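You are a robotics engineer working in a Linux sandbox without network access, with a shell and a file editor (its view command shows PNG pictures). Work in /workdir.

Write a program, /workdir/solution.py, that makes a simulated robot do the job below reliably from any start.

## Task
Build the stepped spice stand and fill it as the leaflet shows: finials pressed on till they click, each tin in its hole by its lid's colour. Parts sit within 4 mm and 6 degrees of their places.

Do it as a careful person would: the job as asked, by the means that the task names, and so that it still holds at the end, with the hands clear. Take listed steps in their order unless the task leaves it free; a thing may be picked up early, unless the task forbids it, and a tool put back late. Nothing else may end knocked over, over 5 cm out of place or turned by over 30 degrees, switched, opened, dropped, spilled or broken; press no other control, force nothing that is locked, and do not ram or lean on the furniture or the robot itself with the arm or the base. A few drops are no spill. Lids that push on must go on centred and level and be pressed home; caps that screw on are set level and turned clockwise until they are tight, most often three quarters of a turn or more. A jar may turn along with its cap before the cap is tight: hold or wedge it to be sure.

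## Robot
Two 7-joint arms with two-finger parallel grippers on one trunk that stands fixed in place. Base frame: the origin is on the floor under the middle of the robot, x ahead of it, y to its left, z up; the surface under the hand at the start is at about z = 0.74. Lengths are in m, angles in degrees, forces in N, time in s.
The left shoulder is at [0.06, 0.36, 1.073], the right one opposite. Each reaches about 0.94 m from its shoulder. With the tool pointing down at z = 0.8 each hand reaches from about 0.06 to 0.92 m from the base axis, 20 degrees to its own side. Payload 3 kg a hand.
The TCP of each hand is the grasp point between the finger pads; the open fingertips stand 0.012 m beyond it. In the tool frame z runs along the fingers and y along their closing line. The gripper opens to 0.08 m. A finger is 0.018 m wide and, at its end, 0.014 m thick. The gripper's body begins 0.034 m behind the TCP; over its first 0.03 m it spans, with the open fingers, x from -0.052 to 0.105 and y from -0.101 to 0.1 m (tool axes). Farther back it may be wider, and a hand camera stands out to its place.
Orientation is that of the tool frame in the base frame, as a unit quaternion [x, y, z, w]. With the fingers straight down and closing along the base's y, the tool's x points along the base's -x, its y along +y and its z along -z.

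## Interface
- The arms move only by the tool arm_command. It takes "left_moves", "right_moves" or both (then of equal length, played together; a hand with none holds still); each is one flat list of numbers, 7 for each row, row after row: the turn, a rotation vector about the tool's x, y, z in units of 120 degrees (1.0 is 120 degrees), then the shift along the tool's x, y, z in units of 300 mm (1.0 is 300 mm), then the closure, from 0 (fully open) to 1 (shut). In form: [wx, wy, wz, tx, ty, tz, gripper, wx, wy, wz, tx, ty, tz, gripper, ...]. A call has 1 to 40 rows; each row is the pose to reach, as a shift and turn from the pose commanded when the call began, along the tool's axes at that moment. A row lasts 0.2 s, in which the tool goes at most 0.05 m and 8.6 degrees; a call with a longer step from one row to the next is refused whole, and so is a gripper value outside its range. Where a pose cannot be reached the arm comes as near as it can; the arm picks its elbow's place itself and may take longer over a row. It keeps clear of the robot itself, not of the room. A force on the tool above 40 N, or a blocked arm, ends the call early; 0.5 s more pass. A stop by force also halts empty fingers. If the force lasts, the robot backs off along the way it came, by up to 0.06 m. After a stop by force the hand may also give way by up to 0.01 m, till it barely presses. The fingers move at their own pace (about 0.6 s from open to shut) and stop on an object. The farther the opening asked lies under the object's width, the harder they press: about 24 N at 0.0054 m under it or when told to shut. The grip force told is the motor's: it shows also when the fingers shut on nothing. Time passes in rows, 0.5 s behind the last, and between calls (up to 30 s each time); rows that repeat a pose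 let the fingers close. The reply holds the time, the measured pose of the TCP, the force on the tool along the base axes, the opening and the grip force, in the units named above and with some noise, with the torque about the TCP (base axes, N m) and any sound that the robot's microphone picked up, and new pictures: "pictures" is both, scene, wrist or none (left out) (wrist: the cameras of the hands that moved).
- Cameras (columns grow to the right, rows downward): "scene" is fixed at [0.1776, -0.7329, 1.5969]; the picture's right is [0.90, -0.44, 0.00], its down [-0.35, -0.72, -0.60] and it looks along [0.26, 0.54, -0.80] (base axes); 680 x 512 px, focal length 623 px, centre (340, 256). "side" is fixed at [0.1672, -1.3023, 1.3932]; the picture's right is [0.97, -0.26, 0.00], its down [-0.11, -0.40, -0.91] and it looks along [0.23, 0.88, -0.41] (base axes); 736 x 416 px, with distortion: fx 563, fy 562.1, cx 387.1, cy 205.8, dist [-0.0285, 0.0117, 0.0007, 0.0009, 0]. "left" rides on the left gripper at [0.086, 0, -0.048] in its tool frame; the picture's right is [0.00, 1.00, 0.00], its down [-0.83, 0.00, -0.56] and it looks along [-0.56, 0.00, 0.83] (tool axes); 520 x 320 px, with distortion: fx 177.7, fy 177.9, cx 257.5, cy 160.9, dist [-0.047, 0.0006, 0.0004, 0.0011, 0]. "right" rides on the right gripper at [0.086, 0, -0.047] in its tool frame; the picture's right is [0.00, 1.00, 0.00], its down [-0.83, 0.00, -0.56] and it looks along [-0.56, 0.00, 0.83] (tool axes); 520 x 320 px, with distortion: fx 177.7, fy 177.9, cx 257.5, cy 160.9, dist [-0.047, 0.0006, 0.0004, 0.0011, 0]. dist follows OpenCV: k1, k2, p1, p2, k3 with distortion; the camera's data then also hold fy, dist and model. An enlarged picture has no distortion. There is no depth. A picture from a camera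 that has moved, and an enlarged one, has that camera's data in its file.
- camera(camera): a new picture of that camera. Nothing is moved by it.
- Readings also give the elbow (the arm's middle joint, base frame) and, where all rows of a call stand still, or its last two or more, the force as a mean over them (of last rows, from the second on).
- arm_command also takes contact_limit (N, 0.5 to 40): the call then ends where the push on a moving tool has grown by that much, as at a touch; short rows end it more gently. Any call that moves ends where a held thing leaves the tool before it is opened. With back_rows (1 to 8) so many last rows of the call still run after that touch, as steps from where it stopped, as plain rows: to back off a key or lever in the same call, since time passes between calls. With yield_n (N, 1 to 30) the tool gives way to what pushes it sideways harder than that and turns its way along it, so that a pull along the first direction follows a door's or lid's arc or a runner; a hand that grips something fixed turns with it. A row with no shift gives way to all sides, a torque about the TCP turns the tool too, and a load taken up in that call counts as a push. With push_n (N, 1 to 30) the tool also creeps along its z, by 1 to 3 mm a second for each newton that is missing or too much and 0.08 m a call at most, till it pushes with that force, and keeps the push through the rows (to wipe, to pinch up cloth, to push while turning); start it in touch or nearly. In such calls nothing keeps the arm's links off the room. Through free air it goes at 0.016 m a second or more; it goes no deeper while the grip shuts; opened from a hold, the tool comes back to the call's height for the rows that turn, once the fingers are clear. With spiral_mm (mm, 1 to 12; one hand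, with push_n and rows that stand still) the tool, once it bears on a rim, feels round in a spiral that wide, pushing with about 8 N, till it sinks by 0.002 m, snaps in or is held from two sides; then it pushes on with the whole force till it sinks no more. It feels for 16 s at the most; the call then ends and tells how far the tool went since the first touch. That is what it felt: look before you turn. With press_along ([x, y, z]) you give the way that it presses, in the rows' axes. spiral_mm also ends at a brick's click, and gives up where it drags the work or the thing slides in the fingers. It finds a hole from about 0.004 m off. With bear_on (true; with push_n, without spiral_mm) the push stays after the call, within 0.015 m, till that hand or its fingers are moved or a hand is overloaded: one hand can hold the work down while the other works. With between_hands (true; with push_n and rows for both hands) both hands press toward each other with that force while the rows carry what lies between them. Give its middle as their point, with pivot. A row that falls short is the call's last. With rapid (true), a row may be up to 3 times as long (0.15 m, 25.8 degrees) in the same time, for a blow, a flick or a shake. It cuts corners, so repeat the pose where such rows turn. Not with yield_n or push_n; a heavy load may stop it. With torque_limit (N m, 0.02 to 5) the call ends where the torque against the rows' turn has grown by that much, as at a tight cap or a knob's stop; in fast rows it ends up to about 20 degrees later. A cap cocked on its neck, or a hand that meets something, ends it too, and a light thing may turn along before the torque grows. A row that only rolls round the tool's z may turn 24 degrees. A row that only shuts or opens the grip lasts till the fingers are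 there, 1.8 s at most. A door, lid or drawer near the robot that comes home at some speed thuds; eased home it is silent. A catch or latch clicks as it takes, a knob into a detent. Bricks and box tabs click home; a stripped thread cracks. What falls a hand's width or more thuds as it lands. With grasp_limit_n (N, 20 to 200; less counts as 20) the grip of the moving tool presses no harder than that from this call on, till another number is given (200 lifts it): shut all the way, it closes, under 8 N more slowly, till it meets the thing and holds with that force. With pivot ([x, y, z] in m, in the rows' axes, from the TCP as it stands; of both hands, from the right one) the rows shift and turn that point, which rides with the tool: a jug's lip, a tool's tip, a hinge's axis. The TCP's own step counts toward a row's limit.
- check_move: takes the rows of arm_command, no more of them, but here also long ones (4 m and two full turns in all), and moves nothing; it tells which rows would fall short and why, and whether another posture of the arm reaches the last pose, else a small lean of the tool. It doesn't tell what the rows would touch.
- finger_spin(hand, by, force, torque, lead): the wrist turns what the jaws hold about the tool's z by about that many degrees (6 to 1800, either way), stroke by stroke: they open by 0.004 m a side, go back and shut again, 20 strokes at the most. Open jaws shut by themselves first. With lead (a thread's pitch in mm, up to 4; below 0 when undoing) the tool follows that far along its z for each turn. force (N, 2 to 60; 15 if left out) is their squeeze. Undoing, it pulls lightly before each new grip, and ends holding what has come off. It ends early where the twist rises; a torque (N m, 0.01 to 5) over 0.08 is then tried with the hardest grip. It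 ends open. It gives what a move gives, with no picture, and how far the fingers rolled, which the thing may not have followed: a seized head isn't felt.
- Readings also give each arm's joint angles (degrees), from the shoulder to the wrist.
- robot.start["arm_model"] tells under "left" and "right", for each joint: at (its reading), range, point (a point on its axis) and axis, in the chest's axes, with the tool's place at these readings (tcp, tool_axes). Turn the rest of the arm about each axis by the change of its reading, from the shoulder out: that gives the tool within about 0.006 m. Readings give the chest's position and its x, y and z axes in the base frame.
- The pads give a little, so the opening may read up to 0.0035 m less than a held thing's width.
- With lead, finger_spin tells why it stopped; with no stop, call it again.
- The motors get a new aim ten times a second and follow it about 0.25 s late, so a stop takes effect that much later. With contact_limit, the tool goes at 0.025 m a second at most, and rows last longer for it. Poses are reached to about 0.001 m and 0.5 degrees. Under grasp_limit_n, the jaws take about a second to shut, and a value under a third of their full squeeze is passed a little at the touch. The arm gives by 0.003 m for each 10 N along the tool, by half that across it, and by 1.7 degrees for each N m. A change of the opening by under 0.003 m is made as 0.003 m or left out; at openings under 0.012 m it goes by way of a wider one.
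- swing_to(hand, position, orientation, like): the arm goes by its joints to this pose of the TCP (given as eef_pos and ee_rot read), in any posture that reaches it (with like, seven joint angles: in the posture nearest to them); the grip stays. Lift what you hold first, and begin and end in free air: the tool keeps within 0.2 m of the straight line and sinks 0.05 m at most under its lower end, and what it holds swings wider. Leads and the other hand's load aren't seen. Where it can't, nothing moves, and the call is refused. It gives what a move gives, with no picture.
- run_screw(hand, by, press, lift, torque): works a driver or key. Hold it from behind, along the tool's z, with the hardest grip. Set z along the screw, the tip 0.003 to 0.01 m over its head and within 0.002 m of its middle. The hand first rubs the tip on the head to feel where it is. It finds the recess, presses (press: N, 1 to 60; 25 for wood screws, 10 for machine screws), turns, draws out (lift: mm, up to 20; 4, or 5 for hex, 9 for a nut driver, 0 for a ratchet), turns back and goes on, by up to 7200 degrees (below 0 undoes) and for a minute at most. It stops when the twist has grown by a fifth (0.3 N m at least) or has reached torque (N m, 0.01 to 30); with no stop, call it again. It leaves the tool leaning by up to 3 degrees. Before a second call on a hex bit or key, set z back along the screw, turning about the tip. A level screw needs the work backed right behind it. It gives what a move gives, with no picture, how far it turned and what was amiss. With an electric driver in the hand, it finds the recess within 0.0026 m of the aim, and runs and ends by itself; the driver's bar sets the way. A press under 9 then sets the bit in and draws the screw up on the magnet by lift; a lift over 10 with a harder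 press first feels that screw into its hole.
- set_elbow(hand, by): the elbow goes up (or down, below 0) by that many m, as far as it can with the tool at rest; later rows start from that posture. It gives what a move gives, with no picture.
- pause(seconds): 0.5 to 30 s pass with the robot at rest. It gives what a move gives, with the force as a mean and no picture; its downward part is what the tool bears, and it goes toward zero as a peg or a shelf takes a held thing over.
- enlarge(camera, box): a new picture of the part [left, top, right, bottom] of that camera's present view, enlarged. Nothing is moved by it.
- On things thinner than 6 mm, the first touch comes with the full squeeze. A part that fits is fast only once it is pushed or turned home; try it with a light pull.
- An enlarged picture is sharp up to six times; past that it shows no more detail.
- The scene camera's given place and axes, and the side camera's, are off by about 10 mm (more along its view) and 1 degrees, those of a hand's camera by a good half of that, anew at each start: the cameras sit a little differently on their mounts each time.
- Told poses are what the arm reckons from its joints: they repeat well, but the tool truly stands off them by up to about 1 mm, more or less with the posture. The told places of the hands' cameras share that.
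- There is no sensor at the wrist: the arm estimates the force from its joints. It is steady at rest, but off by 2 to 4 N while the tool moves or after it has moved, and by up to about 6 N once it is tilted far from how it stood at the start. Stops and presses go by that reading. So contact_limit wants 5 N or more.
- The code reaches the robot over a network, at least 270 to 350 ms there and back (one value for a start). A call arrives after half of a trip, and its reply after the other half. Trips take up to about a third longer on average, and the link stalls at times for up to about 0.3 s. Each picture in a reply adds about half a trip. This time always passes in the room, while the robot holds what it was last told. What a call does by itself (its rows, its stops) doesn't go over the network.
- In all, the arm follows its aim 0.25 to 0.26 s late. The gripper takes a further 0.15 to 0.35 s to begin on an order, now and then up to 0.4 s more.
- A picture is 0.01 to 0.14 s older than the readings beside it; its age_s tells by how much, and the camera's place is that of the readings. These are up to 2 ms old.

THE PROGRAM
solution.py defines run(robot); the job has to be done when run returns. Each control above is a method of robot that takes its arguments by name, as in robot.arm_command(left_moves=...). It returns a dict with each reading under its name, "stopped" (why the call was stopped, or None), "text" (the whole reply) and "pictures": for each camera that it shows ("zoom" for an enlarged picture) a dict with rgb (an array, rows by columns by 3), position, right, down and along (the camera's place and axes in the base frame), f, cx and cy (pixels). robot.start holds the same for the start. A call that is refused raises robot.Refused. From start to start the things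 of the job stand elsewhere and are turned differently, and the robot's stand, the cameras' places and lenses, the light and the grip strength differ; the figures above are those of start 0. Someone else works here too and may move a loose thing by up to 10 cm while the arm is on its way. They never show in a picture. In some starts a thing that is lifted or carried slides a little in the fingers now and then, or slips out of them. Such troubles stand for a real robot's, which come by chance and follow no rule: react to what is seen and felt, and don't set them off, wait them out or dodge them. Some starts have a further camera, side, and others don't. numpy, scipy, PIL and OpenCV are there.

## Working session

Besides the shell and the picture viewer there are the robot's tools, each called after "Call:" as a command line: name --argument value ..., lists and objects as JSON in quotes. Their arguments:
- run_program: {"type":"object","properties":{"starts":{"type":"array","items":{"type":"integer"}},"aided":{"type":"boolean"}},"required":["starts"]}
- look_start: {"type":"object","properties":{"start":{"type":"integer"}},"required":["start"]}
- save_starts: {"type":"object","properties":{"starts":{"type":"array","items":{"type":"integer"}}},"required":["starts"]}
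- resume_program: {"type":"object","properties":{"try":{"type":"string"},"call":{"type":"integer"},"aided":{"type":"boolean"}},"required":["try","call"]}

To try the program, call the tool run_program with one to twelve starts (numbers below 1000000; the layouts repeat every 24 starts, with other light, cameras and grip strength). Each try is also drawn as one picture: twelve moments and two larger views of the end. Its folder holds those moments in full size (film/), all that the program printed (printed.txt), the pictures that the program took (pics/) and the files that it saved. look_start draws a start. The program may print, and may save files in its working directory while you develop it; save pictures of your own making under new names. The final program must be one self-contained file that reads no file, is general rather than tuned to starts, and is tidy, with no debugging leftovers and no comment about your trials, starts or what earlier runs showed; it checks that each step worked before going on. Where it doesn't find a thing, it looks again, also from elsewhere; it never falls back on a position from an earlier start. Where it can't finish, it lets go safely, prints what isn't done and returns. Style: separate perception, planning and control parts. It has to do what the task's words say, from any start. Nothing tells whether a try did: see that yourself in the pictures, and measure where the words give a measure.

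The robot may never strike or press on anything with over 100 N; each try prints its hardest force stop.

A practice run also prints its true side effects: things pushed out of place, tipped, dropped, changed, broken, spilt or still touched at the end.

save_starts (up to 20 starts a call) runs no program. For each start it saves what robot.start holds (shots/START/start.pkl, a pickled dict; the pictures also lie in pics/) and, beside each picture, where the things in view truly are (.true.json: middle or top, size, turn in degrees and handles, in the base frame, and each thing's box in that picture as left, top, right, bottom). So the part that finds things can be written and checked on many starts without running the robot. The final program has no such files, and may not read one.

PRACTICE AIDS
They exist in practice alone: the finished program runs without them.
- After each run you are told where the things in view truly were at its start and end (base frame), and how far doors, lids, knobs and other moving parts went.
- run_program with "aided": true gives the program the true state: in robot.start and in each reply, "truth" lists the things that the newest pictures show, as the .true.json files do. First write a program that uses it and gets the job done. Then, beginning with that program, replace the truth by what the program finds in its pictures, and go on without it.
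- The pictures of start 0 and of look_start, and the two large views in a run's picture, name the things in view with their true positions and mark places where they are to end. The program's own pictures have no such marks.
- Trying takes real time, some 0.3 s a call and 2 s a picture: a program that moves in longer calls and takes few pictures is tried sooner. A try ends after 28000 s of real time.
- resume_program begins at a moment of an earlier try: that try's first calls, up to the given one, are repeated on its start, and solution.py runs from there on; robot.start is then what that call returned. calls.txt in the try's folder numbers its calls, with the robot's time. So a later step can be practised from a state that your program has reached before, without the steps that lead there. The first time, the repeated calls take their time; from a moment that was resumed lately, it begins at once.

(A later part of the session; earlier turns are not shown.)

View /tmp/a.png

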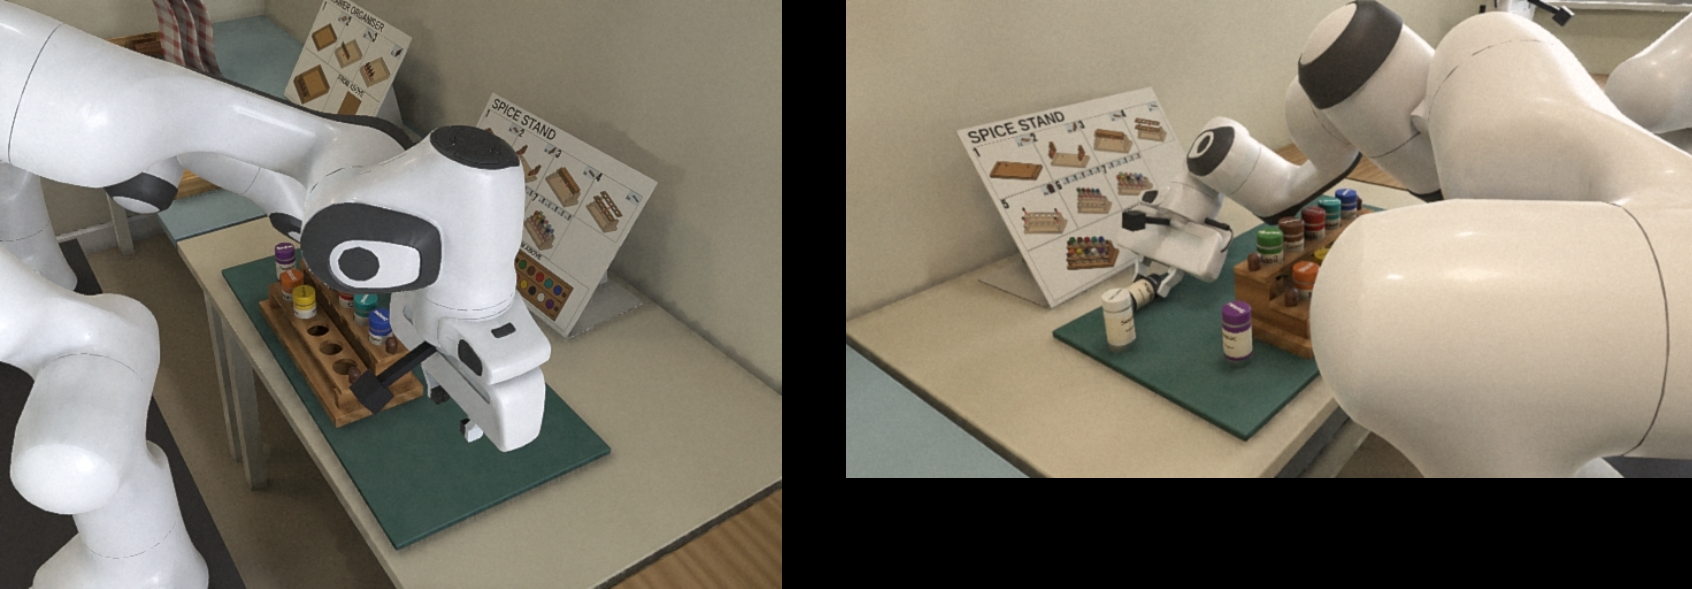

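```bash
cd /workdir/dev; wc -l src/*.py; cat src/00_geometry.py src/10_models.py
```

```text
  103 src/00_geometry.py
  257 src/10_models.py
  206 src/20_vision.py
  355 src/30_search.py
  316 src/40_planning.py
  175 src/50_control.py
  435 src/60_job.py
 1847 total
"""Build the stepped spice stand and fill it as its leaflet shows.

The file has six parts: geometry, models of the things, perception, planning, control and the job.
Poses are 4 x 4 matrices in the base frame; lengths are in metres and angles in degrees.
"""
from contextlib import suppress
from dataclasses import dataclass, field, replace
from functools import cache, cached_property
from itertools import compress, islice, product

import cv2
import numpy as np
from scipy.optimize import linear_sum_assignment
from scipy.spatial import KDTree
from scipy.spatial.transform import Rotation

# ======================================================================================
# Geometry
# ======================================================================================

MM = 0.001
UP = np.array([0.0, 0.0, 1.0])


def frame(position=(0, 0, 0), rotation=None):
    pose = np.eye(4)
    pose[:3, 3] = position
    if rotation is not None:
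        pose[:3, :3] = rotation
    return pose


def shift(x=0.0, y=0.0, z=0.0):
    return frame((x, y, z))


def turn(x=0.0, y=0.0, z=0.0):
    """The pose that turns by the rotation vector (x, y, z)."""
    return frame(rotation=Rotation.from_rotvec([x, y, z], degrees=True).as_matrix())


def inverse(pose):
    return frame(-pose[:3, :3].T @ pose[:3, 3], pose[:3, :3].T)


def transform(pose, points):
    return np.asarray(points) @ pose[:3, :3].T + pose[:3, 3]


def place_of(pose):
    return pose[:3, 3]


def turn_vector(pose):
    return Rotation.from_matrix(pose[:3, :3]).as_rotvec(degrees=True)


def norm(vectors):
    return np.linalg.norm(vectors, axis=-1)


def unit(vectors):
    return vectors / np.maximum(norm(vectors), 1e-12)[..., None]


def wrap(angle, period=360.0):
    return (angle + period / 2) % period - period / 2


def bearing(vector):
    return float(np.degrees(np.arctan2(vector[1], vector[0])))


def angle_between(a, b):
    return float(np.degrees(np.arccos(np.clip(unit(a) @ unit(b), -1, 1))))


def swing(a, b):
    """The least turn that takes direction a to direction b."""
    return turn(*unit(np.cross(a, b)) * angle_between(a, b))


def lean_of(pose):
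    return angle_between(pose[:3, 2], UP)


def heading_of(pose):
    """The turn about the vertical that remains once the pose is set level."""
    return bearing((swing(pose[:3, 2], UP) @ pose)[:3, 0])


def pose_gap(a, b):
    """Distance and angle between two poses."""
    return norm(place_of(a) - place_of(b)), norm(turn_vector(inverse(a) @ b))


FINGERS_DOWN = turn(y=180)


def tool_pose(position, heading, tilt=0.0):
    """Fingers down, the hand's camera looking towards `heading`; `tilt` raises the camera's side."""
    return frame(position) @ turn(z=heading) @ turn(y=tilt) @ FINGERS_DOWN


# ======================================================================================
# Models of the things (their figures in millimetres)
# ======================================================================================

def spaced(low, high, step):
    """The middles of equal pieces of a span, none longer than `step`."""
    count = max(1, int(np.ceil((high - low) / step)))
    return low + (np.arange(count) + 0.5) * (high - low) / count


def outline(x0, x1, y0, y1, z):
    corners = [(x0, y0, z), (x1, y0, z), (x1, y1, z), (x0, y1, z)]
    return list(zip(corners, corners[1:] + corners[:1]))


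def box_edges(x0, x1, y0, y1, z0, z1):
    uprights = [((x, y, z0), (x, y, z1)) for x in (x0, x1) for y in (y0, y1)]
    return outline(x0, x1, y0, y1, z0) + outline(x0, x1, y0, y1, z1) + uprights


class Shape:
    """A rigid thing: the solids that it fills and the edges that a camera sees on it.

    boxes and slots: (x0, x1, y0, y1, z0, z1); rods and bores: upright (x, y, radius, z0, z1);
    balls: (z, radius); lines: pairs of points; rings: level circles (x, y, z, radius).
    `period` is the turn about z after which it looks the same, 0 for a round thing.
    `skin` names its colour, which it has all over or within the box `patch`.
    """

    def __init__(self, name, skin, period, boxes=(), rods=(), balls=(), slots=(), bores=(), lines=(), rings=(),
                 step=4.0, patch=(-999, 999) * 3):
        self.name, self.skin, self.period, self.step = name, skin, period, step * MM
        self.boxes, self.rods, self.balls, self.slots, self.bores, self.lines, self.rings, self.patch = (
            np.array(items, float) * MM for items in (boxes, rods, balls, slots, bores, lines, rings, patch))
        ends = [(b[0::2], b[1::2]) for b in self.boxes]
        ends += [((x - r, y - r, z0), (x + r, y + r, z1)) for x, y, r, z0, z1 in self.rods]
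        ends += [((-r, -r, z - r), (r, r, z + r)) for z, r in self.balls]
        self.low, self.high = np.min(ends, axis=(0, 1)), np.max(ends, axis=(0, 1))
        self.middle = (self.low + self.high) / 2
        self.radius = norm(self.high - self.low) / 2
        self.corners = np.array(list(product(*zip(self.low, self.high))))
        self.box_corners = np.array([corner for low, high in ends for corner in product(*zip(low, high))])

    @cached_property
    def creases(self):
        """Points and directions along the edges that don't depend on the viewpoint."""
        points, ways = [np.empty((0, 3))], [np.empty((0, 3))]
        for a, b in self.lines:
            along = spaced(0, norm(b - a), self.step)[:, None]
            points.append(a + along * unit(b - a))
            ways.append(np.tile(unit(b - a), (len(along), 1)))
        for x, y, z, r in self.rings:
            t = spaced(0, 2 * np.pi, min(self.step / r, 0.5))
            points.append(np.c_[x + r * np.cos(t), y + r * np.sin(t), np.full(len(t), z)])
            ways.append(np.c_[-np.sin(t), np.cos(t), 0 * t])
        return np.vstack(points), np.vstack(ways)

    def contour(self, eye):
        """Points and directions along all edges and outlines as seen from `eye`, hidden or not."""
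        points, ways = [self.creases[0]], [self.creases[1]]
        for x, y, r, z0, z1 in self.rods:
            offset = eye[:2] - (x, y)
            if norm(offset) > 1.5 * r:
                z = spaced(z0, z1, min(self.step, 2.5 * MM))
                for t in np.radians(bearing(offset)) + np.arccos(r / norm(offset)) * np.array([1, -1]):
                    points.append(np.c_[0 * z + x + r * np.cos(t), 0 * z + y + r * np.sin(t), z])
                    ways.append(np.tile(UP, (len(z), 1)))
        for z, r in self.balls:
            sight = eye - z * UP
            near = min(r / norm(sight), 0.9)
            a = unit(np.cross(sight, [0.3, 0.9, 0.1]))
            b = np.cross(unit(sight), a)
            t = spaced(0, 2 * np.pi, self.step / r)[:, None]
            rim = z * UP + r * near * unit(sight) + r * np.sqrt(1 - near ** 2) * (np.cos(t) * a + np.sin(t) * b)
            free = ~self.hides(rim, 2 * rim - eye, 0.3 * MM)
            points.append(rim[free])
            ways.append((np.cos(t) * b - np.sin(t) * a)[free])
        return np.vstack(points), np.vstack(ways)

    @cached_property
    def surface(self):
        """Points spread over the outside."""
        step, points = 1.5 * self.step, []
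        for box in self.boxes:
            spans = [spaced(box[2 * i], box[2 * i + 1], step) for i in range(3)]
            for i in range(3):
                points += product(*spans[:i], box[2 * i:2 * i + 2], *spans[i + 1:])
        for x, y, r, z0, z1 in self.rods:
            circle = [(np.cos(t), np.sin(t)) for t in spaced(0, 2 * np.pi, min(step / r, 1.0))]
            points += [(x + r * c, y + r * s, z) for c, s in circle for z in spaced(z0, z1, step)]
            points += [(x + k * r * c, y + k * r * s, z) for c, s in circle for k in (0.4, 0.8) for z in (z0, z1)]
        for z, r in self.balls:
            points += list(z * UP + r * unit(np.array(list(product(spaced(-1, 1, 0.5), repeat=3)))))
        points = np.array(points)
        return points[np.abs(self.distance(points)) < 0.2 * MM]

    @cached_property
    def bulk(self):
        """Points over the outside and, at half height, inside."""
        core = np.vstack([self.surface[::4] * (1, 1, 0) + self.middle * UP, self.middle])
        return np.vstack([self.surface, core[self.distance(core) < -3 * MM]])

    @cached_property
    def skin_points(self):
        points = self.surface[((self.surface >= self.patch[0::2]) & (self.surface <= self.patch[1::2])).all(axis=1)]
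        return np.random.default_rng(0).permutation(points)[:300]

    def distance(self, points):
        """Signed distance of points from the solid, below zero inside."""
        def outside(excess):
            return norm(np.maximum(excess, 0)) + np.minimum(excess.max(axis=1), 0)

        def from_box(box):
            return outside(np.maximum(box[0::2] - points, points - box[1::2]))

        def from_rod(rod):
            x, y, r, z0, z1 = rod
            return outside(np.c_[norm(points[:, :2] - (x, y)) - r, np.maximum(z0 - points[:, 2], points[:, 2] - z1)])

        solids = [*map(from_box, self.boxes), *map(from_rod, self.rods)]
        solids += [norm(points - z * UP) - r for z, r in self.balls]
        hollows = [*map(from_box, self.slots), *map(from_rod, self.bores)]
        return np.max([np.min(solids, axis=0)] + [-gap for gap in hollows], axis=0)

    def hides(self, points, eye, shrink):
        """Which points lie behind the solid, taken `shrink` smaller all round, as seen from `eye`."""
        rays = eye - points + 1e-12
        hidden = np.zeros(len(points), bool)

        def crosses(enter, leave):
            return (enter < leave) & (leave > 0) & (enter < 1)

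        def through_round(offset, ray, r):
            a, b = (ray * ray).sum(axis=1), (offset * ray).sum(axis=1)
            root = np.sqrt(np.maximum(b * b - a * ((offset * offset).sum(axis=1) - r * r), 0))
            return (-b - root) / a, (-b + root) / a

        for box in self.boxes:
            t0, t1 = (box[0::2] + shrink - points) / rays, (box[1::2] - shrink - points) / rays
            hidden |= crosses(np.minimum(t0, t1).max(axis=1), np.maximum(t0, t1).min(axis=1))
        for x, y, r, z0, z1 in self.rods:
            enter, leave = through_round(points[:, :2] - (x, y), rays[:, :2], r - shrink)
            t0, t1 = (z0 + shrink - points[:, 2]) / rays[:, 2], (z1 - shrink - points[:, 2]) / rays[:, 2]
            hidden |= crosses(np.maximum(enter, np.minimum(t0, t1)), np.minimum(leave, np.maximum(t0, t1)))
        for z, r in self.balls:
            hidden |= crosses(*through_round(points - z * UP, rays, r - shrink))
        return hidden


# The stand's frame: origin under the plinth's middle, x towards the high step, y along the rails.
PLINTH_TOP, SLOT_FLOOR, SLOT_Y, ROW_X, RISER_PIN_Y, RISER_PIN = 20, 8, 137, 31, 76.5, 14
LOW_STEP, HIGH_STEP, SIDE_PIN, RISER_HEIGHT, RAIL_HEIGHT, TIN_HEIGHT = 42, 77, 18, 35, 9, 80
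HOLE_YS = (102, 51, 0, -51, -102)
FINIAL_BALL, FINIAL_HEIGHT, TIN_RADIUS = 14, 23.5, 18.3
TABLE_Z, MAT_Z, FINGERTIPS = 0.740, 0.752, 0.012

PLINTH = Shape(
    "plinth", "wood", 360,
    boxes=[(-75, 75, -160, 160, 0, PLINTH_TOP)],
    rods=[(ROW_X, y, 4, PLINTH_TOP, PLINTH_TOP + RISER_PIN) for y in (-RISER_PIN_Y, RISER_PIN_Y)],
    slots=[(-62.8, 62.8, y - 8.8, y + 8.8, SLOT_FLOOR, 50) for y in (-SLOT_Y, SLOT_Y)],
    lines=box_edges(-75, 75, -160, 160, 0, PLINTH_TOP)
    + [line for y in (-SLOT_Y, SLOT_Y) for line in outline(-62.8, 62.8, y - 8.8, y + 8.8, PLINTH_TOP)],
    rings=[(ROW_X, y, PLINTH_TOP + RISER_PIN - 0.3, 3.8) for y in (-RISER_PIN_Y, RISER_PIN_Y)], step=5)

SIDE = Shape(
    "stepped side", "wood", 360,
    boxes=[(-62, 62, -8, 8, 0, LOW_STEP), (0, 62, -8, 8, 0, HIGH_STEP)],
    rods=[(-ROW_X, 0, 4, LOW_STEP, LOW_STEP + SIDE_PIN), (ROW_X, 0, 4, HIGH_STEP, HIGH_STEP + SIDE_PIN)],
    lines=outline(-61.8, 61.8, -8, 8, 0) + outline(-61.8, 0, -8, 8, LOW_STEP) + outline(0, 61.8, -8, 8, HIGH_STEP)
    + [((x, y, z0), (x, y, z1)) for y in (-8, 8)
       for x, z0, z1 in ((-61.8, 0, LOW_STEP), (0, LOW_STEP, HIGH_STEP), (61.8, 0, HIGH_STEP))],
    rings=[(-ROW_X, 0, LOW_STEP + SIDE_PIN - 0.4, 3.9), (ROW_X, 0, HIGH_STEP + SIDE_PIN - 0.4, 3.9)], step=3)

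RISER = Shape(
    "riser block", "wood", 180,
    boxes=[(-28, 28, -126, 126, 0, RISER_HEIGHT)],
    bores=[(0, y, 4.6, -20, 60) for y in (-RISER_PIN_Y, RISER_PIN_Y)],
    lines=box_edges(-28, 28, -126, 126, 0, RISER_HEIGHT),
    rings=[(0, y, z, 4.6) for y in (-RISER_PIN_Y, RISER_PIN_Y) for z in (0, RISER_HEIGHT)])

RAIL_HOLES = [(y, 19) for y in HOLE_YS] + [(-SLOT_Y, 4.55), (SLOT_Y, 4.55)]
RAIL = Shape(
    "holed rail", "wood", 180,
    boxes=[(-28, 28, -149, 149, 0, RAIL_HEIGHT)],
    bores=[(0, y, r, -30, 40) for y, r in RAIL_HOLES],
    lines=box_edges(-28, 28, -149, 149, 0, RAIL_HEIGHT),
    rings=[(0, y, z, r) for y, r in RAIL_HOLES for z in (0, RAIL_HEIGHT)])

FINIAL = Shape(
    "finial", "dark wood", 0,
    rods=[(0, 0, 8.7, 0, 10)], balls=[(FINIAL_BALL, 9.5)], rings=[(0, 0, 0, 8.7)], step=1.5,
    patch=(-10, 10, -10, 10, 19, 30))

TIN = Shape(
    "tin", "label", 0,
    rods=[(0, 0, 18.2, 0, TIN_HEIGHT)],
    rings=[(0, 0, 0.2, 17.95), (0, 0, 79.8, 18.05)] + [(0, 0, z, TIN_RADIUS) for z in (12.6, 17.5, 54.5, 62.6, 65.7)],
    step=3, patch=(-20, 20, -20, 20, 19, 53))

# The leaflet's frame lies in the middle of its picture of the stand from above, which is drawn to this scale.
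DRAWN = 0.457
LEAFLET = Shape(
    "leaflet", "wood", 360,
    boxes=[(-48, 249, -109, 311, -7, 0)],
    lines=outline(*DRAWN * np.array([-75, 75, -160, 160]), 0),
    rings=[(DRAWN * x, DRAWN * y, 0, DRAWN * TIN_RADIUS) for x in (-ROW_X, ROW_X) for y in HOLE_YS],
    step=4, patch=(-32, 32, -71, 71, -1, 1))


@dataclass(eq=False)
class Thing:
    shape: Shape
    pose: np.ndarray
    colour: str = ""

    @property
    def name(self):
        return f"{self.colour} {self.shape.name}".strip()

    @property
    def middle(self):
        return transform(self.pose, self.shape.middle)

    @property
    def corners(self):
        return transform(self.pose, self.shape.corners)

    @property
    def surface(self):
        return transform(self.pose, self.shape.surface)

    def distance(self, points):
        return self.shape.distance(transform(inverse(self.pose), points))

    def hides(self, points, eye, shrink):
        back = inverse(self.pose)
        return self.shape.hides(transform(back, points), transform(back, eye), shrink)


@cache
def gripper_shape(opening_mm, whole):
    """The hand in its tool frame: body and fingers and, if `whole`, also plug, camera and wrist."""
    boxes = [(-22, 22, -103, 103, -45, -34), (-31, 31, -104, 104, -125, -45)]
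    if whole:
        boxes += [(-55, -30, -17, 17, -100, -40), (68, 110, -16, 16, -82, -36), (30, 70, -8, 8, -105, -70),
                  (-48, 48, -48, 48, -230, -105)]
    for x, inner, outer, z0, z1 in ((9, 0, 15, -6, 12), (10, 0, 20, -12, -6), (12, 8, 27, -34, -12)):
        a, b = opening_mm / 2 + inner, opening_mm / 2 + outer
        boxes += [(-x, x, a, b, z0, z1), (-x, x, -b, -a, z0, z1)]
    return Shape("gripper", "", 360, boxes=boxes)


def gripper(pose, opening, whole=True):
    return Thing(gripper_shape(round(opening / MM), whole), pose)
```

```bash
cd /workdir/dev; cat src/40_planning.py
```

```text
# ======================================================================================
# Planning: the stand's places, grips, clearance and routes
# ======================================================================================

@dataclass(eq=False)
class Seat:
    """A part's place in the stand.

    entry: how far above that place the part meets its guide; fall: how far above it the part may be let go;
    guides: the seats whose parts guide it, each with the point where; thing: the part, once it sits there.
    """
    name: str
    shape: Shape
    point: tuple
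    entry: float
    fall: float = 0.0
    guides: tuple = ()
    colour: str = ""
    thing: Thing = None

    @property
    def pose(self):
        return frame(np.array(self.point) * MM)

    def goal(self, plinth):
        """Where the part has to go, by the poses in which its guides truly stand."""
        if not self.guides:
            return plinth.pose @ self.pose
        planned = np.array([point for _, point in self.guides]) * MM
        found = np.array([transform(inverse(plinth.pose) @ seat.facing(plinth) @ inverse(seat.pose), point)
                          for (seat, _), point in zip(self.guides, planned)])
        skew = wrap(bearing(found[-1] - found[0]) - bearing(planned[-1] - planned[0]))
        return plinth.pose @ self.pose @ shift(*(found - planned).mean(axis=0)[:2]) @ turn(z=skew)

    def holds(self, thing, plinth):
        goal = self.goal(plinth)
        distance, angle = pose_gap(nearest_alike(thing.pose, self.shape, goal), goal)
        return distance < 3 * MM and angle < 4

    def facing(self, plinth):
        """The seated part's pose, of all that look alike the one that faces as the plinth does."""
        return nearest_alike(self.thing.pose, self.shape, plinth.pose)


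def nearest_alike(pose, shape, model):
    """`pose`, turned about its own z as near to `model` as the shape's symmetry allows."""
    twist = heading_of(inverse(pose) @ model)
    return pose @ turn(z=twist - wrap(twist, shape.period) if shape.period else twist)


def stand_seats(colours):
    """All places in the leaflet's order; `colours` are the lids' of the back row and then of the front row."""
    ends = {"left": SLOT_Y, "right": -SLOT_Y}
    rows = {"front": (-ROW_X, SLOT_FLOOR + LOW_STEP, PLINTH_TOP), "back": (ROW_X, SLOT_FLOOR + HIGH_STEP, PLINTH_TOP + RISER_HEIGHT)}
    sides = {end: Seat(f"{end} side", SIDE, (0, y, SLOT_FLOOR), (PLINTH_TOP - SLOT_FLOOR) * MM) for end, y in ends.items()}
    riser = Seat("riser", RISER, (ROW_X, 0, PLINTH_TOP), RISER_PIN * MM)
    pins = {(row, end): (sides[end], (x, y, z + SIDE_PIN)) for row, (x, z, _) in rows.items() for end, y in ends.items()}
    rails = {row: Seat(f"{row} rail", RAIL, (x, 0, z), SIDE_PIN * MM, 6 * MM, tuple(pins[row, end] for end in ends))
             for row, (x, z, _) in rows.items()}
    finials = [Seat(f"{row} {end} finial", FINIAL, (x, y, z + RAIL_HEIGHT), (SIDE_PIN - RAIL_HEIGHT) * MM, 0, (pins[row, end],))
               for row, (x, z, _) in rows.items() for end, y in ends.items()]
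    tins = []
    for (row, y), colour in zip(product(("back", "front"), HOLE_YS), colours):
        x, z, floor = rows[row]
        tins.append(Seat(f"{colour} tin", TIN, (x, y, floor), (z + RAIL_HEIGHT - floor) * MM, 12 * MM,
                         ((rails[row], (x, y, z + RAIL_HEIGHT)),), colour))
    return [*sides.values(), riser, *rails.values(), *finials, *tins]


@dataclass(eq=False)
class Grip:
    """The tool's pose in a thing's frame, the width between the pads, and how wide they open to come and go."""
    pose: np.ndarray
    width: float
    wide: float
    cost: float

    @property
    def leans(self):
        return lean_of(self.pose @ FINGERS_DOWN) > 1

    @classmethod
    def at(cls, point, heading, width, gap, cost=0.0, tilt=0.0, roll=0.0):
        pose = frame(np.array(point) * MM) @ turn(x=roll) @ tool_pose((0, 0, 0), heading, tilt)
        return cls(pose, width * MM, (width + 2 * gap) * MM, cost)


# A rail is taken through two of its holes. Grips at 45 degrees stand up a thing that lies, those at 90 only shift it.
GRIPS = {
    SIDE: [Grip.at((12, 0, 66), 0, 16, 6), Grip.at((12, 0, 66), 180, 16, 6, 1)]
    + [Grip.at((31, 0, 66), 90 * way, 62, 6, 3) for way in (1, -1)]
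    + [Grip.at((31, -10 * way, 58), 90 * way, 62, 6, 2, -45) for way in (1, -1)]
    + [Grip.at((31, -6 * way, 54), 90 * way * flip, 62, 6, 2, -90 * flip) for way, flip in product((1, -1), repeat=2)]
    + [Grip.at((x, -6 * way, 21), heading, 42, 6, 3, 0, 90 * way) for x, way, heading in product((-13, -49), (1, -1), (0, 180))],
    RISER: [Grip.at((0, 0, 23), 90, 56, 7)],
    RAIL: [Grip.at((0, y, 14.2), 0, 66, 6, abs(y) / 25) for y in (0, -51, 51)],
    FINIAL: [Grip.at((0, 0, FINIAL_BALL + 3), 0, 18.9, 6), Grip.at((-6.5, 0, FINIAL_BALL + 3), 0, 18.9, 6, 2, -45)]
    + [Grip.at((0, 0, FINIAL_BALL + 4), 0, 18.9, 6, 3, tilt) for tilt in (-25, 30)]
    + [Grip.at((-4 * flip, 0, FINIAL_BALL), 0, 18.9, 5, 2, -90 * flip) for flip in (1, -1)],
    TIN: [Grip.at((0, 0, z), 0, 36.6, 6, cost) for z, cost in ((59, 0), (68, 0.3), (77, 0.8))]
    + [Grip.at((x, 0, 65), 0, 36.6, 6, 2 - x / 9, -45) for x in (0, -9)]
    + [Grip.at((-6.5 * flip, 0, z), 0, 36.6, 5, 2 + abs(z - 40) / 30, -90 * flip) for z in (40, 12, 68) for flip in (1, -1)],
}
RELEASE_GAP = 3 * MM


class Arm:
    """What one arm can reach, and how its wrist winds on the way. It keeps away from the poses in `shunned`."""

    def __init__(self, name, chest):
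        side = 1 if name == "left" else -1
        self.name, self.side, self.shoulder = name, side, np.array(chest) + (0.06, 0.36 * side, 0)
        self.at_ease, self.parked = tool_pose((0.45, 0.3 * side, 1.14), 0), tool_pose((0.36, 0.56 * side, 1.08), 0)
        self.shunned = []

    def stretch(self, pose):
        """How far the wrist stands from the shoulder."""
        wrist = place_of(pose) - 0.207 * pose[:3, 2] - self.shoulder
        along = wrist @ pose[:3, 2]
        return np.hypot(np.sqrt(wrist @ wrist - along ** 2) - 0.088, along)

    def winding(self, pose):
        """How far the last joint stands from the middle of its range."""
        return wrap(heading_of(pose @ FINGERS_DOWN) - bearing(place_of(pose) - self.shoulder) + 45 * self.side)

    def effort(self, pose):
        """How awkward a pose is; infinite if it is out of reach. A leaning wrist takes over some of the winding."""
        lean = angle_between(pose[:3, 2], -UP)
        if lean > 52 or any(np.less(pose_gap(pose, other), (0.04, 25)).all() for other in self.shunned):
            return np.inf
        winding, far, near = abs(self.winding(pose)), self.stretch(pose), self.stretch(shift(z=45 * MM) @ pose)
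        if far > 0.70 or near < 0.18 or winding > 140 + 0.6 * lean:
            return np.inf
        return (winding / 130) ** 2 + max(0.0, far - 0.66, 0.217 - near) / 0.02 + 8 * abs(pose[2, 1])

    def way(self, start, end, stride, twist):
        """Poses from start to end in steps no longer than these, never through the stop of the last joint."""
        def numbers(pose):
            heading = self.winding(pose) + bearing(place_of(pose) - self.shoulder) - 45 * self.side
            return np.r_[place_of(pose), turn_vector(swing(UP, -pose[:3, 2]))[:2], heading]

        a, b = numbers(start), numbers(end)
        lean = np.radians(max(norm(a[3:5]), norm(b[3:5])))
        angle = norm((b - a)[3:]) * np.sqrt(1 + np.sin(lean / 2))  # leaning and turning add up
        count = 1 + int(max(norm((b - a)[:3]) / stride, angle / twist))
        return [frame(n[:3]) @ turn(n[3], n[4]) @ turn(z=n[5]) @ FINGERS_DOWN for n in np.linspace(a, b, count + 1)[1:]]


class Clearance:
    """How far a hand, and what it carries, stays from the things and the ground."""

    SAG = 12 * MM  # room under a load, in case it slides in the fingers

    def __init__(self, scene, *apart):
        self.scene = scene
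        self.clouds = [(cloud, cloud.min(axis=0), cloud.max(axis=0)) for cloud in (thing.surface for thing in scene.others(*apart))]

    def from_things(self, body, within=13 * MM):
        corners = transform(body.pose, body.shape.box_corners)
        low, high = corners.min(axis=0) - within, corners.max(axis=0) + within
        clouds = [cloud[cloud[:, 2] > low[2]] for cloud, start, end in self.clouds if (start < high).all() and (end > low).all()]
        local = transform(inverse(body.pose), np.vstack([np.empty((0, 3))] + clouds))
        near = local[((local > body.shape.low - within) & (local < body.shape.high + within)).all(axis=1)]
        return body.shape.distance(near).min(initial=within)

    def from_ground(self, body):
        corners = transform(body.pose, body.shape.box_corners)
        on_mat = self.scene.inside_mat(corners) > -5 * MM if self.scene.mat else True
        return (corners[:, 2] - np.where(on_mat, MAT_Z, TABLE_Z)).min()

    def cost(self, arm, tool, opening):
        """What speaks against the hand standing there; infinite if it can't."""
        hand, effort = gripper(tool, opening), arm.effort(tool)
        if effort == np.inf or self.from_ground(hand) < -MM:
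            return np.inf
        gap = self.from_things(hand)
        return effort + 3 * max(0.0, 1 - gap / (8 * MM)) ** 2 if gap > 1.2 * MM else np.inf

    def route(self, arm, start, end, opening, load=None):
        """Corners of a way from start to end: up, across at the lowest height that is free, and down."""
        def blocked(tool):
            bodies = [gripper(tool, opening)]
            if load:
                bodies += [Thing(load.thing.shape, shift(z=-sag) @ tool @ load.pose) for sag in (0, self.SAG)]
            return any(min(self.from_things(body), self.from_ground(body)) < 12 * MM for body in bodies)

        way = [start] + arm.way(start, end, 15 * MM, 8)
        if not any(blocked(pose) for pose in way):
            return [end]
        height = min(start[2, 3], end[2, 3])
        for pose in way:
            while height < 1.12 and blocked(shift(z=height - pose[2, 3]) @ pose):
                height += 6 * MM
        return [shift(z=max(0.0, height - pose[2, 3])) @ pose for pose in (start, end)] + [end]


def backed_off(tool, thing, distance):
    """The tool drawn back from a thing: square to its upper face or, if it is round, to the closing line."""
    axes = np.vstack([thing.pose[:3, :3].T, -thing.pose[:3, :3].T])
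    way = axes[np.argmax(axes[:, 2])] if thing.shape.period else unit(UP - tool[2, 1] * tool[:3, 1])
    return shift(*distance * way) @ tool


@cache
def alike_turns(shape):
    return [turn(z=angle) for angle in range(0, 360, shape.period or 15)]


def best_stance(clearance, arm, pose, shape, hold, opening, fall=0.0):
    """The cheapest tool pose, with its cost, that holds a thing as `hold` at `pose` or at most `fall` above it."""
    tools = [pose @ spin @ hold for spin in alike_turns(shape)]
    efforts, best = [arm.effort(tool) for tool in tools], (np.inf, tools[0])
    for k, rise in product(np.argsort(efforts), np.arange(0, fall + 0.1 * MM, 2 * MM)):
        if efforts[k] + rise / (5 * MM) < best[0] - 0.05:
            tool = shift(z=rise) @ tools[k]
            best = min(best, (clearance.cost(arm, tool, opening) + rise / (5 * MM), tool), key=lambda option: option[0])
    return best


@dataclass
class Transfer:
    """How an arm takes a thing, and where its tool stands to set it down."""
    cost: float
    arm: Arm
    thing: Thing
    grip: Grip
    take: np.ndarray
    leave: np.ndarray


def cheapest(plans):
    return min((plan for plan in plans if plan and plan.cost < np.inf), key=lambda plan: plan.cost, default=None)


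class Planner:
    """Plans for one loose thing; `qualms` tells what speaks against an arm and a grip."""

    def __init__(self, scene, arms, thing, qualms):
        self.scene, self.arms, self.thing, self.qualms = scene, arms, thing, qualms
        self.clearance, self.grips = Clearance(scene, thing), GRIPS[thing.shape]
        self.leaning = [grip for grip in self.grips if grip.leans]
        # Only a finial is seated by a leaning hand: it is too low to be stood up on the mat first.
        self.seating = [grip for grip in self.grips if thing.shape is FINIAL or not grip.leans]

    def take(self, arm, grip, pose):
        return best_stance(self.clearance, arm, pose, self.thing.shape, grip.pose, grip.wide)

    def leave(self, arm, grip, pose, fall=0.0):
        return best_stance(self.clearance, arm, pose, self.thing.shape, grip.pose, grip.width + 2 * RELEASE_GAP, fall)

    def transfer(self, goals, grips, fall=0.0):
        """The best way to bring the thing to one of the goals in one of the grips, or None."""
        best = None
        for arm, grip in product(self.arms, grips):
            base = grip.cost + self.qualms(arm, grip)
            if best is None or base < best.cost:
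                cost, take = self.take(arm, grip, self.thing.pose)
                for goal in goals:
                    so_far = base + cost + arm.stretch(take) + 3 * norm(place_of(goal) - place_of(self.thing.pose))
                    if so_far < (best.cost if best else np.inf):
                        more, leave = self.leave(arm, grip, goal, fall)
                        best = cheapest([best, Transfer(so_far + more, arm, self.thing, grip, take, leave)])
        return best

    def to_seat(self, seat):
        return self.transfer([seat.goal(self.scene.stand[0])], self.seating, seat.fall)

    def detour(self, seat):
        """The best way to a free spot from which the thing can go on: standing if may be, else lying the right way."""
        def able(grips, goals, fall=0.0):
            return [(arm, grip) for arm, grip in product(self.arms, grips)
                    if any(self.leave(arm, grip, goal, fall)[0] < np.inf for goal in goals)]

        def handy(rest, ways):
            spots = (spot for spot in self.free_spots(rest) if any(self.take(*way, spot)[0] < 5 for way in ways))
            return list(islice(spots, 25))

        onward = able(self.seating, [seat.goal(self.scene.stand[0])], seat.fall)
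        standing = handy(0, onward)
        if (plan := self.transfer(standing, self.grips)) or not self.leaning:
            return plan
        onward += able(self.leaning, standing)
        return self.transfer([spot for rest in range(1, len(RESTS[seat.shape])) for spot in handy(rest, onward)], self.leaning)

    def free_spots(self, rest):
        """Poses in which the thing could rest on the mat or the plinth: many near where it is, fewer farther off."""
        scene, shape, plinth, spots = self.scene, self.thing.shape, self.scene.stand[0], []
        points = np.vstack([other.surface[::2] for other in scene.others(self.thing)])
        floors = [(scene.mat.pose, scene.mat.shape.high[:2]), (plinth.pose @ shift(z=PLINTH_TOP * MM), (0.075, 0.125))]
        for floor, half in floors:
            local = transform(inverse(floor), points)
            taken = KDTree(local[local[:, 2] > 4 * MM, :2])
            grid = np.array(list(product(*(spaced(-h, h, 20 * MM) for h in half))))
            for heading in range(0, 360, 45 if rest or shape.period else 360):
                pose = turn(z=heading) @ stencil(shape, rest)[0]
                feet = grid[:, None] + transform(pose, shape.surface[::1 + len(shape.surface) // 80])[:, :2]
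                free = (abs(feet) < half).all(axis=(1, 2)) & (taken.query(feet)[0].min(axis=1) > 14 * MM)
                spots += [floor @ shift(x, y) @ pose for x, y in grid[free]]
        spots.sort(key=lambda spot: norm(place_of(spot) - self.thing.middle))
        return [spots[k] for k in np.unique(np.linspace(0, 1, 90, endpoint=False) ** 2 * len(spots) // 1).astype(int)] if spots else []

    def roll(self):
        """The best way to roll a round thing that lies a little towards the free side, under the shut fingertips."""
        thing, clearance, plans = self.thing, self.clearance, []
        if thing.shape.period or lean_of(thing.pose) < 45:
            return None
        across, top = unit(np.cross(thing.pose[:3, 2], UP)), thing.middle + thing.shape.high[0] * UP
        stroke = max((shift(*side * 32 * MM * across) for side in (1, -1)),
                     key=lambda move: clearance.from_things(Thing(thing.shape, move @ thing.pose), 0.12))
        for arm, heading, tilt in product(self.arms, range(0, 360, 30), (0, -12, 12, -25, 25)):
            touch = tool_pose(top, heading, tilt) @ shift(z=-FINGERTIPS)
            cost = sum(clearance.cost(arm, tool, 0.0) for tool in (touch, stroke @ touch))
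            plans.append(Transfer(cost + abs(tilt) / 10 + abs(touch[:3, 0] @ across), arm, thing, None, touch, stroke @ touch))
        return cheapest(plans)
```

```bash
cd /workdir/dev; cat src/50_control.py
```

```text
# ======================================================================================
# Control: one hand and its camera
# ======================================================================================

class Trouble(Exception):
    """A step did not work; `place` is where to look for what went wrong."""

    def __init__(self, text, place=None):
        super().__init__(text)
        self.place = place


@dataclass
class Load:
    """A held thing, its pose in the tool frame, its width between the pads, and the pose it was taken from."""
    thing: Thing
    pose: np.ndarray
    width: float
    origin: np.ndarray
    clings: bool = False


class Aim:
    """The pose last commanded, from which all moves count.

    No reading tells it and every landing scatters round it, so a Kalman filter estimates it from the landings.
    """
    SCATTER = np.diag(1 / stiffness((0.4, 0.4, 0.5, 0.25, 0.25, 0.25)))

    def __init__(self, pose):
        self.pose, self.doubt = pose, 9 * self.SCATTER

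    def move_to(self, pose):
        carry = np.eye(6)
        carry[:3, 3:] = np.cross(place_of(pose) - place_of(self.pose), np.eye(3))
        self.pose, self.doubt = pose, carry @ self.doubt @ carry.T + 0.03 * self.SCATTER

    def learn(self, landing):
        miss = np.r_[place_of(landing) - place_of(self.pose), np.radians(turn_vector(landing @ inverse(self.pose)))]
        gain = self.doubt @ np.linalg.inv(self.doubt + self.SCATTER)
        step = small_motion(gain @ miss)
        self.pose = frame(place_of(self.pose) + place_of(step), step[:3, :3] @ self.pose[:3, :3])
        self.doubt = self.doubt - gain @ self.doubt


class Hand:
    """One arm with its gripper and camera."""

    FULL_OPENING, ROWS = 0.08, 20

    def __init__(self, robot, name):
        self.robot, self.name, self.arm = robot, name, Arm(name, robot.start["chest position"])
        self.load, self.closure, self.clicked = None, 0.0, False
        self.read(robot.start)
        self.posture = [float(angle) for angle in robot.start[f"{name}_joint angles"]]
        self.aim, self.lens = Aim(self.pose), robot.start["pictures"][name]
        self.eye = Eye(inverse(self.pose) @ camera_pose(self.lens))

    def read(self, reply):
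        self.pose = frame(reply[f"{self.name}_eef_pos"], Rotation.from_quat(reply[f"{self.name}_ee_rot"]).as_matrix())
        self.opening = reply[f"{self.name}_gripper_width"]
        if self.load:
            self.load.thing.pose = self.pose @ self.load.pose

    def poses_along(self, corners, stride, twist):
        """Poses from the aim along straight lines between the corners, in steps no longer than these."""
        poses = [self.aim.pose]
        for corner in corners:
            poses += self.arm.way(poses[-1], corner, stride, twist)
        return poses[1:]

    def moves(self, poses):
        """The poses as the robot takes them: as rows that count from the aim, and may turn past half a circle."""
        rows, spin = [], np.zeros(3)
        for step in (inverse(self.aim.pose) @ pose for pose in poses):
            short = turn_vector(step)
            spin = min(short, short - 360 * unit(short), key=lambda vector: norm(vector - spin))
            rows += [*spin / 120, *place_of(step) / 0.3, self.closure]
        return {f"{self.name}_moves": [float(number) for number in rows]}

    def reaches(self, corners):
        """Whether the arm would get round the corners from its present posture; nothing moves."""
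        try:
            return "fall short" not in self.robot.check_move(**self.moves(self.poses_along(corners, 0.2, 35)))["text"]
        except self.robot.Refused:  # too long to be checked
            return True

    def follow(self, poses, **options):
        """Pass through the poses, a row each. Returns the last reply; it tells if the way was cut short."""
        for first in range(0, len(poses), self.ROWS):
            part = poses[first:first + self.ROWS]
            try:
                reply = self.robot.arm_command(**self.moves(part), **options)
            except self.robot.Refused as refusal:
                raise Trouble(f"a move was refused: {refusal}", place_of(self.pose)) from refusal
            self.read(reply)
            self.clicked |= any(sound in str(reply.get("heard", "")) for sound in ("snap", "click"))
            self.aim.move_to(part[-1])
            distance, angle = pose_gap(self.pose, part[-1])
            if reply["stopped"] or "push_n" in options or distance > 8 * MM or angle > 4:
                self.aim = Aim(self.pose)
                break
        if self.load and self.opening < self.load.width - 6 * MM:
            raise Trouble(f"the {self.load.thing.name} slipped out of the fingers", self.load.thing.middle)
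        return reply

    def travel(self, corners, stride=45 * MM):
        """Move through free air, along straight lines between the corners."""
        poses = self.poses_along(corners, min(stride, 35 * MM) if self.load else stride, 8)
        stopped = self.follow(poses + poses[-1:])["stopped"]
        distance, angle = pose_gap(self.pose, corners[-1])
        if stopped:
            raise Trouble(f"the {self.name} hand was stopped: {stopped}", place_of(self.pose))
        if distance > 8 * MM or angle > 4:
            self.untangle()
            raise Trouble(f"the {self.name} arm fell short", place_of(corners[-1]))
        self.aim.learn(self.pose)

    def untangle(self):
        """Lift the hand as far as it goes, and swing the arm by its joints into a posture like its first."""
        for _ in range(5):
            self.follow([shift(z=min(30 * MM, 1.1 - self.pose[2, 3])) @ self.pose])
        goal = self.arm.at_ease
        with suppress(self.robot.Refused):
            self.read(self.robot.swing_to(hand=self.name, position=place_of(goal).tolist(), like=self.posture,
                                          orientation=Rotation.from_matrix(goal[:3, :3]).as_quat().tolist()))
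        self.aim = Aim(self.pose)

    def creep(self, corners, stride, limit):
        """Move slowly along straight lines between the corners, and stop at a push of `limit`."""
        return self.follow(self.poses_along(corners, stride, 2), contact_limit=limit)

    def feel_in(self):
        """Push lightly and, if the held part doesn't sink, feel round for the hole that it has just missed."""
        height = self.pose[2, 3]
        way = {"press_along": (-self.aim.pose[2, :3]).tolist()} if lean_of(self.pose @ FINGERS_DOWN) > 10 else {}
        self.follow([self.aim.pose] * 4, push_n=8, **way)
        if self.pose[2, 3] > height - 3 * MM:
            self.follow([self.aim.pose] * 3, push_n=9, spiral_mm=3, **way)

    def set_opening(self, width):
        self.closure = float(np.clip(1 - width / self.FULL_OPENING, 0, 1))
        self.follow([self.aim.pose] * 2)

    def grip(self, load):
        """Shut the fingers, and tell whether they have the thing between them."""
        self.set_opening(0.0)
        self.load = load if -5 * MM < self.opening - load.width < 3 * MM else None
        return self.load is load

    def look(self, points):
        """An enlarged picture of the part of the camera's view in which the points lie."""
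        local = transform(inverse(self.pose @ self.eye.mount @ self.eye.correction), points)
        slopes = local[:, :2] / np.maximum(local[:, 2:], 0.01)
        r = np.minimum(norm(slopes), 2.2)[:, None]
        k1, k2 = self.lens["dist"][:2]
        pixels = unit(slopes) * r * (1 + k1 * r ** 2 + k2 * r ** 4) * self.lens["f"] + (self.lens["cx"], self.lens["cy"])
        size = np.array(self.lens["rgb"].shape[1::-1])
        low = np.clip(pixels.min(axis=0), 0, size - 20)
        high = np.clip(pixels.max(axis=0), low + 20, size)
        picture = self.robot.enlarge(camera=self.name, box=[int(n) for n in (*low, *high)])["pictures"]["zoom"]
        view = View(picture, self.eye, self.opening)
        if self.load:
            self.load.thing.pose = view.tool @ self.load.pose
        return view

    def stance_to_see(self, camera, heading, tilt):
        """The tool pose that puts the camera at a point, or as near to it as the arm reaches."""
        pose = tool_pose((0, 0, 0), heading, tilt)
        pose = frame(camera - place_of(pose @ self.eye.mount)) @ pose
        while self.arm.stretch(pose) > 0.68:
            pose = shift(*0.01 * unit(self.arm.shoulder - place_of(pose))[:2]) @ pose
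        return pose
```

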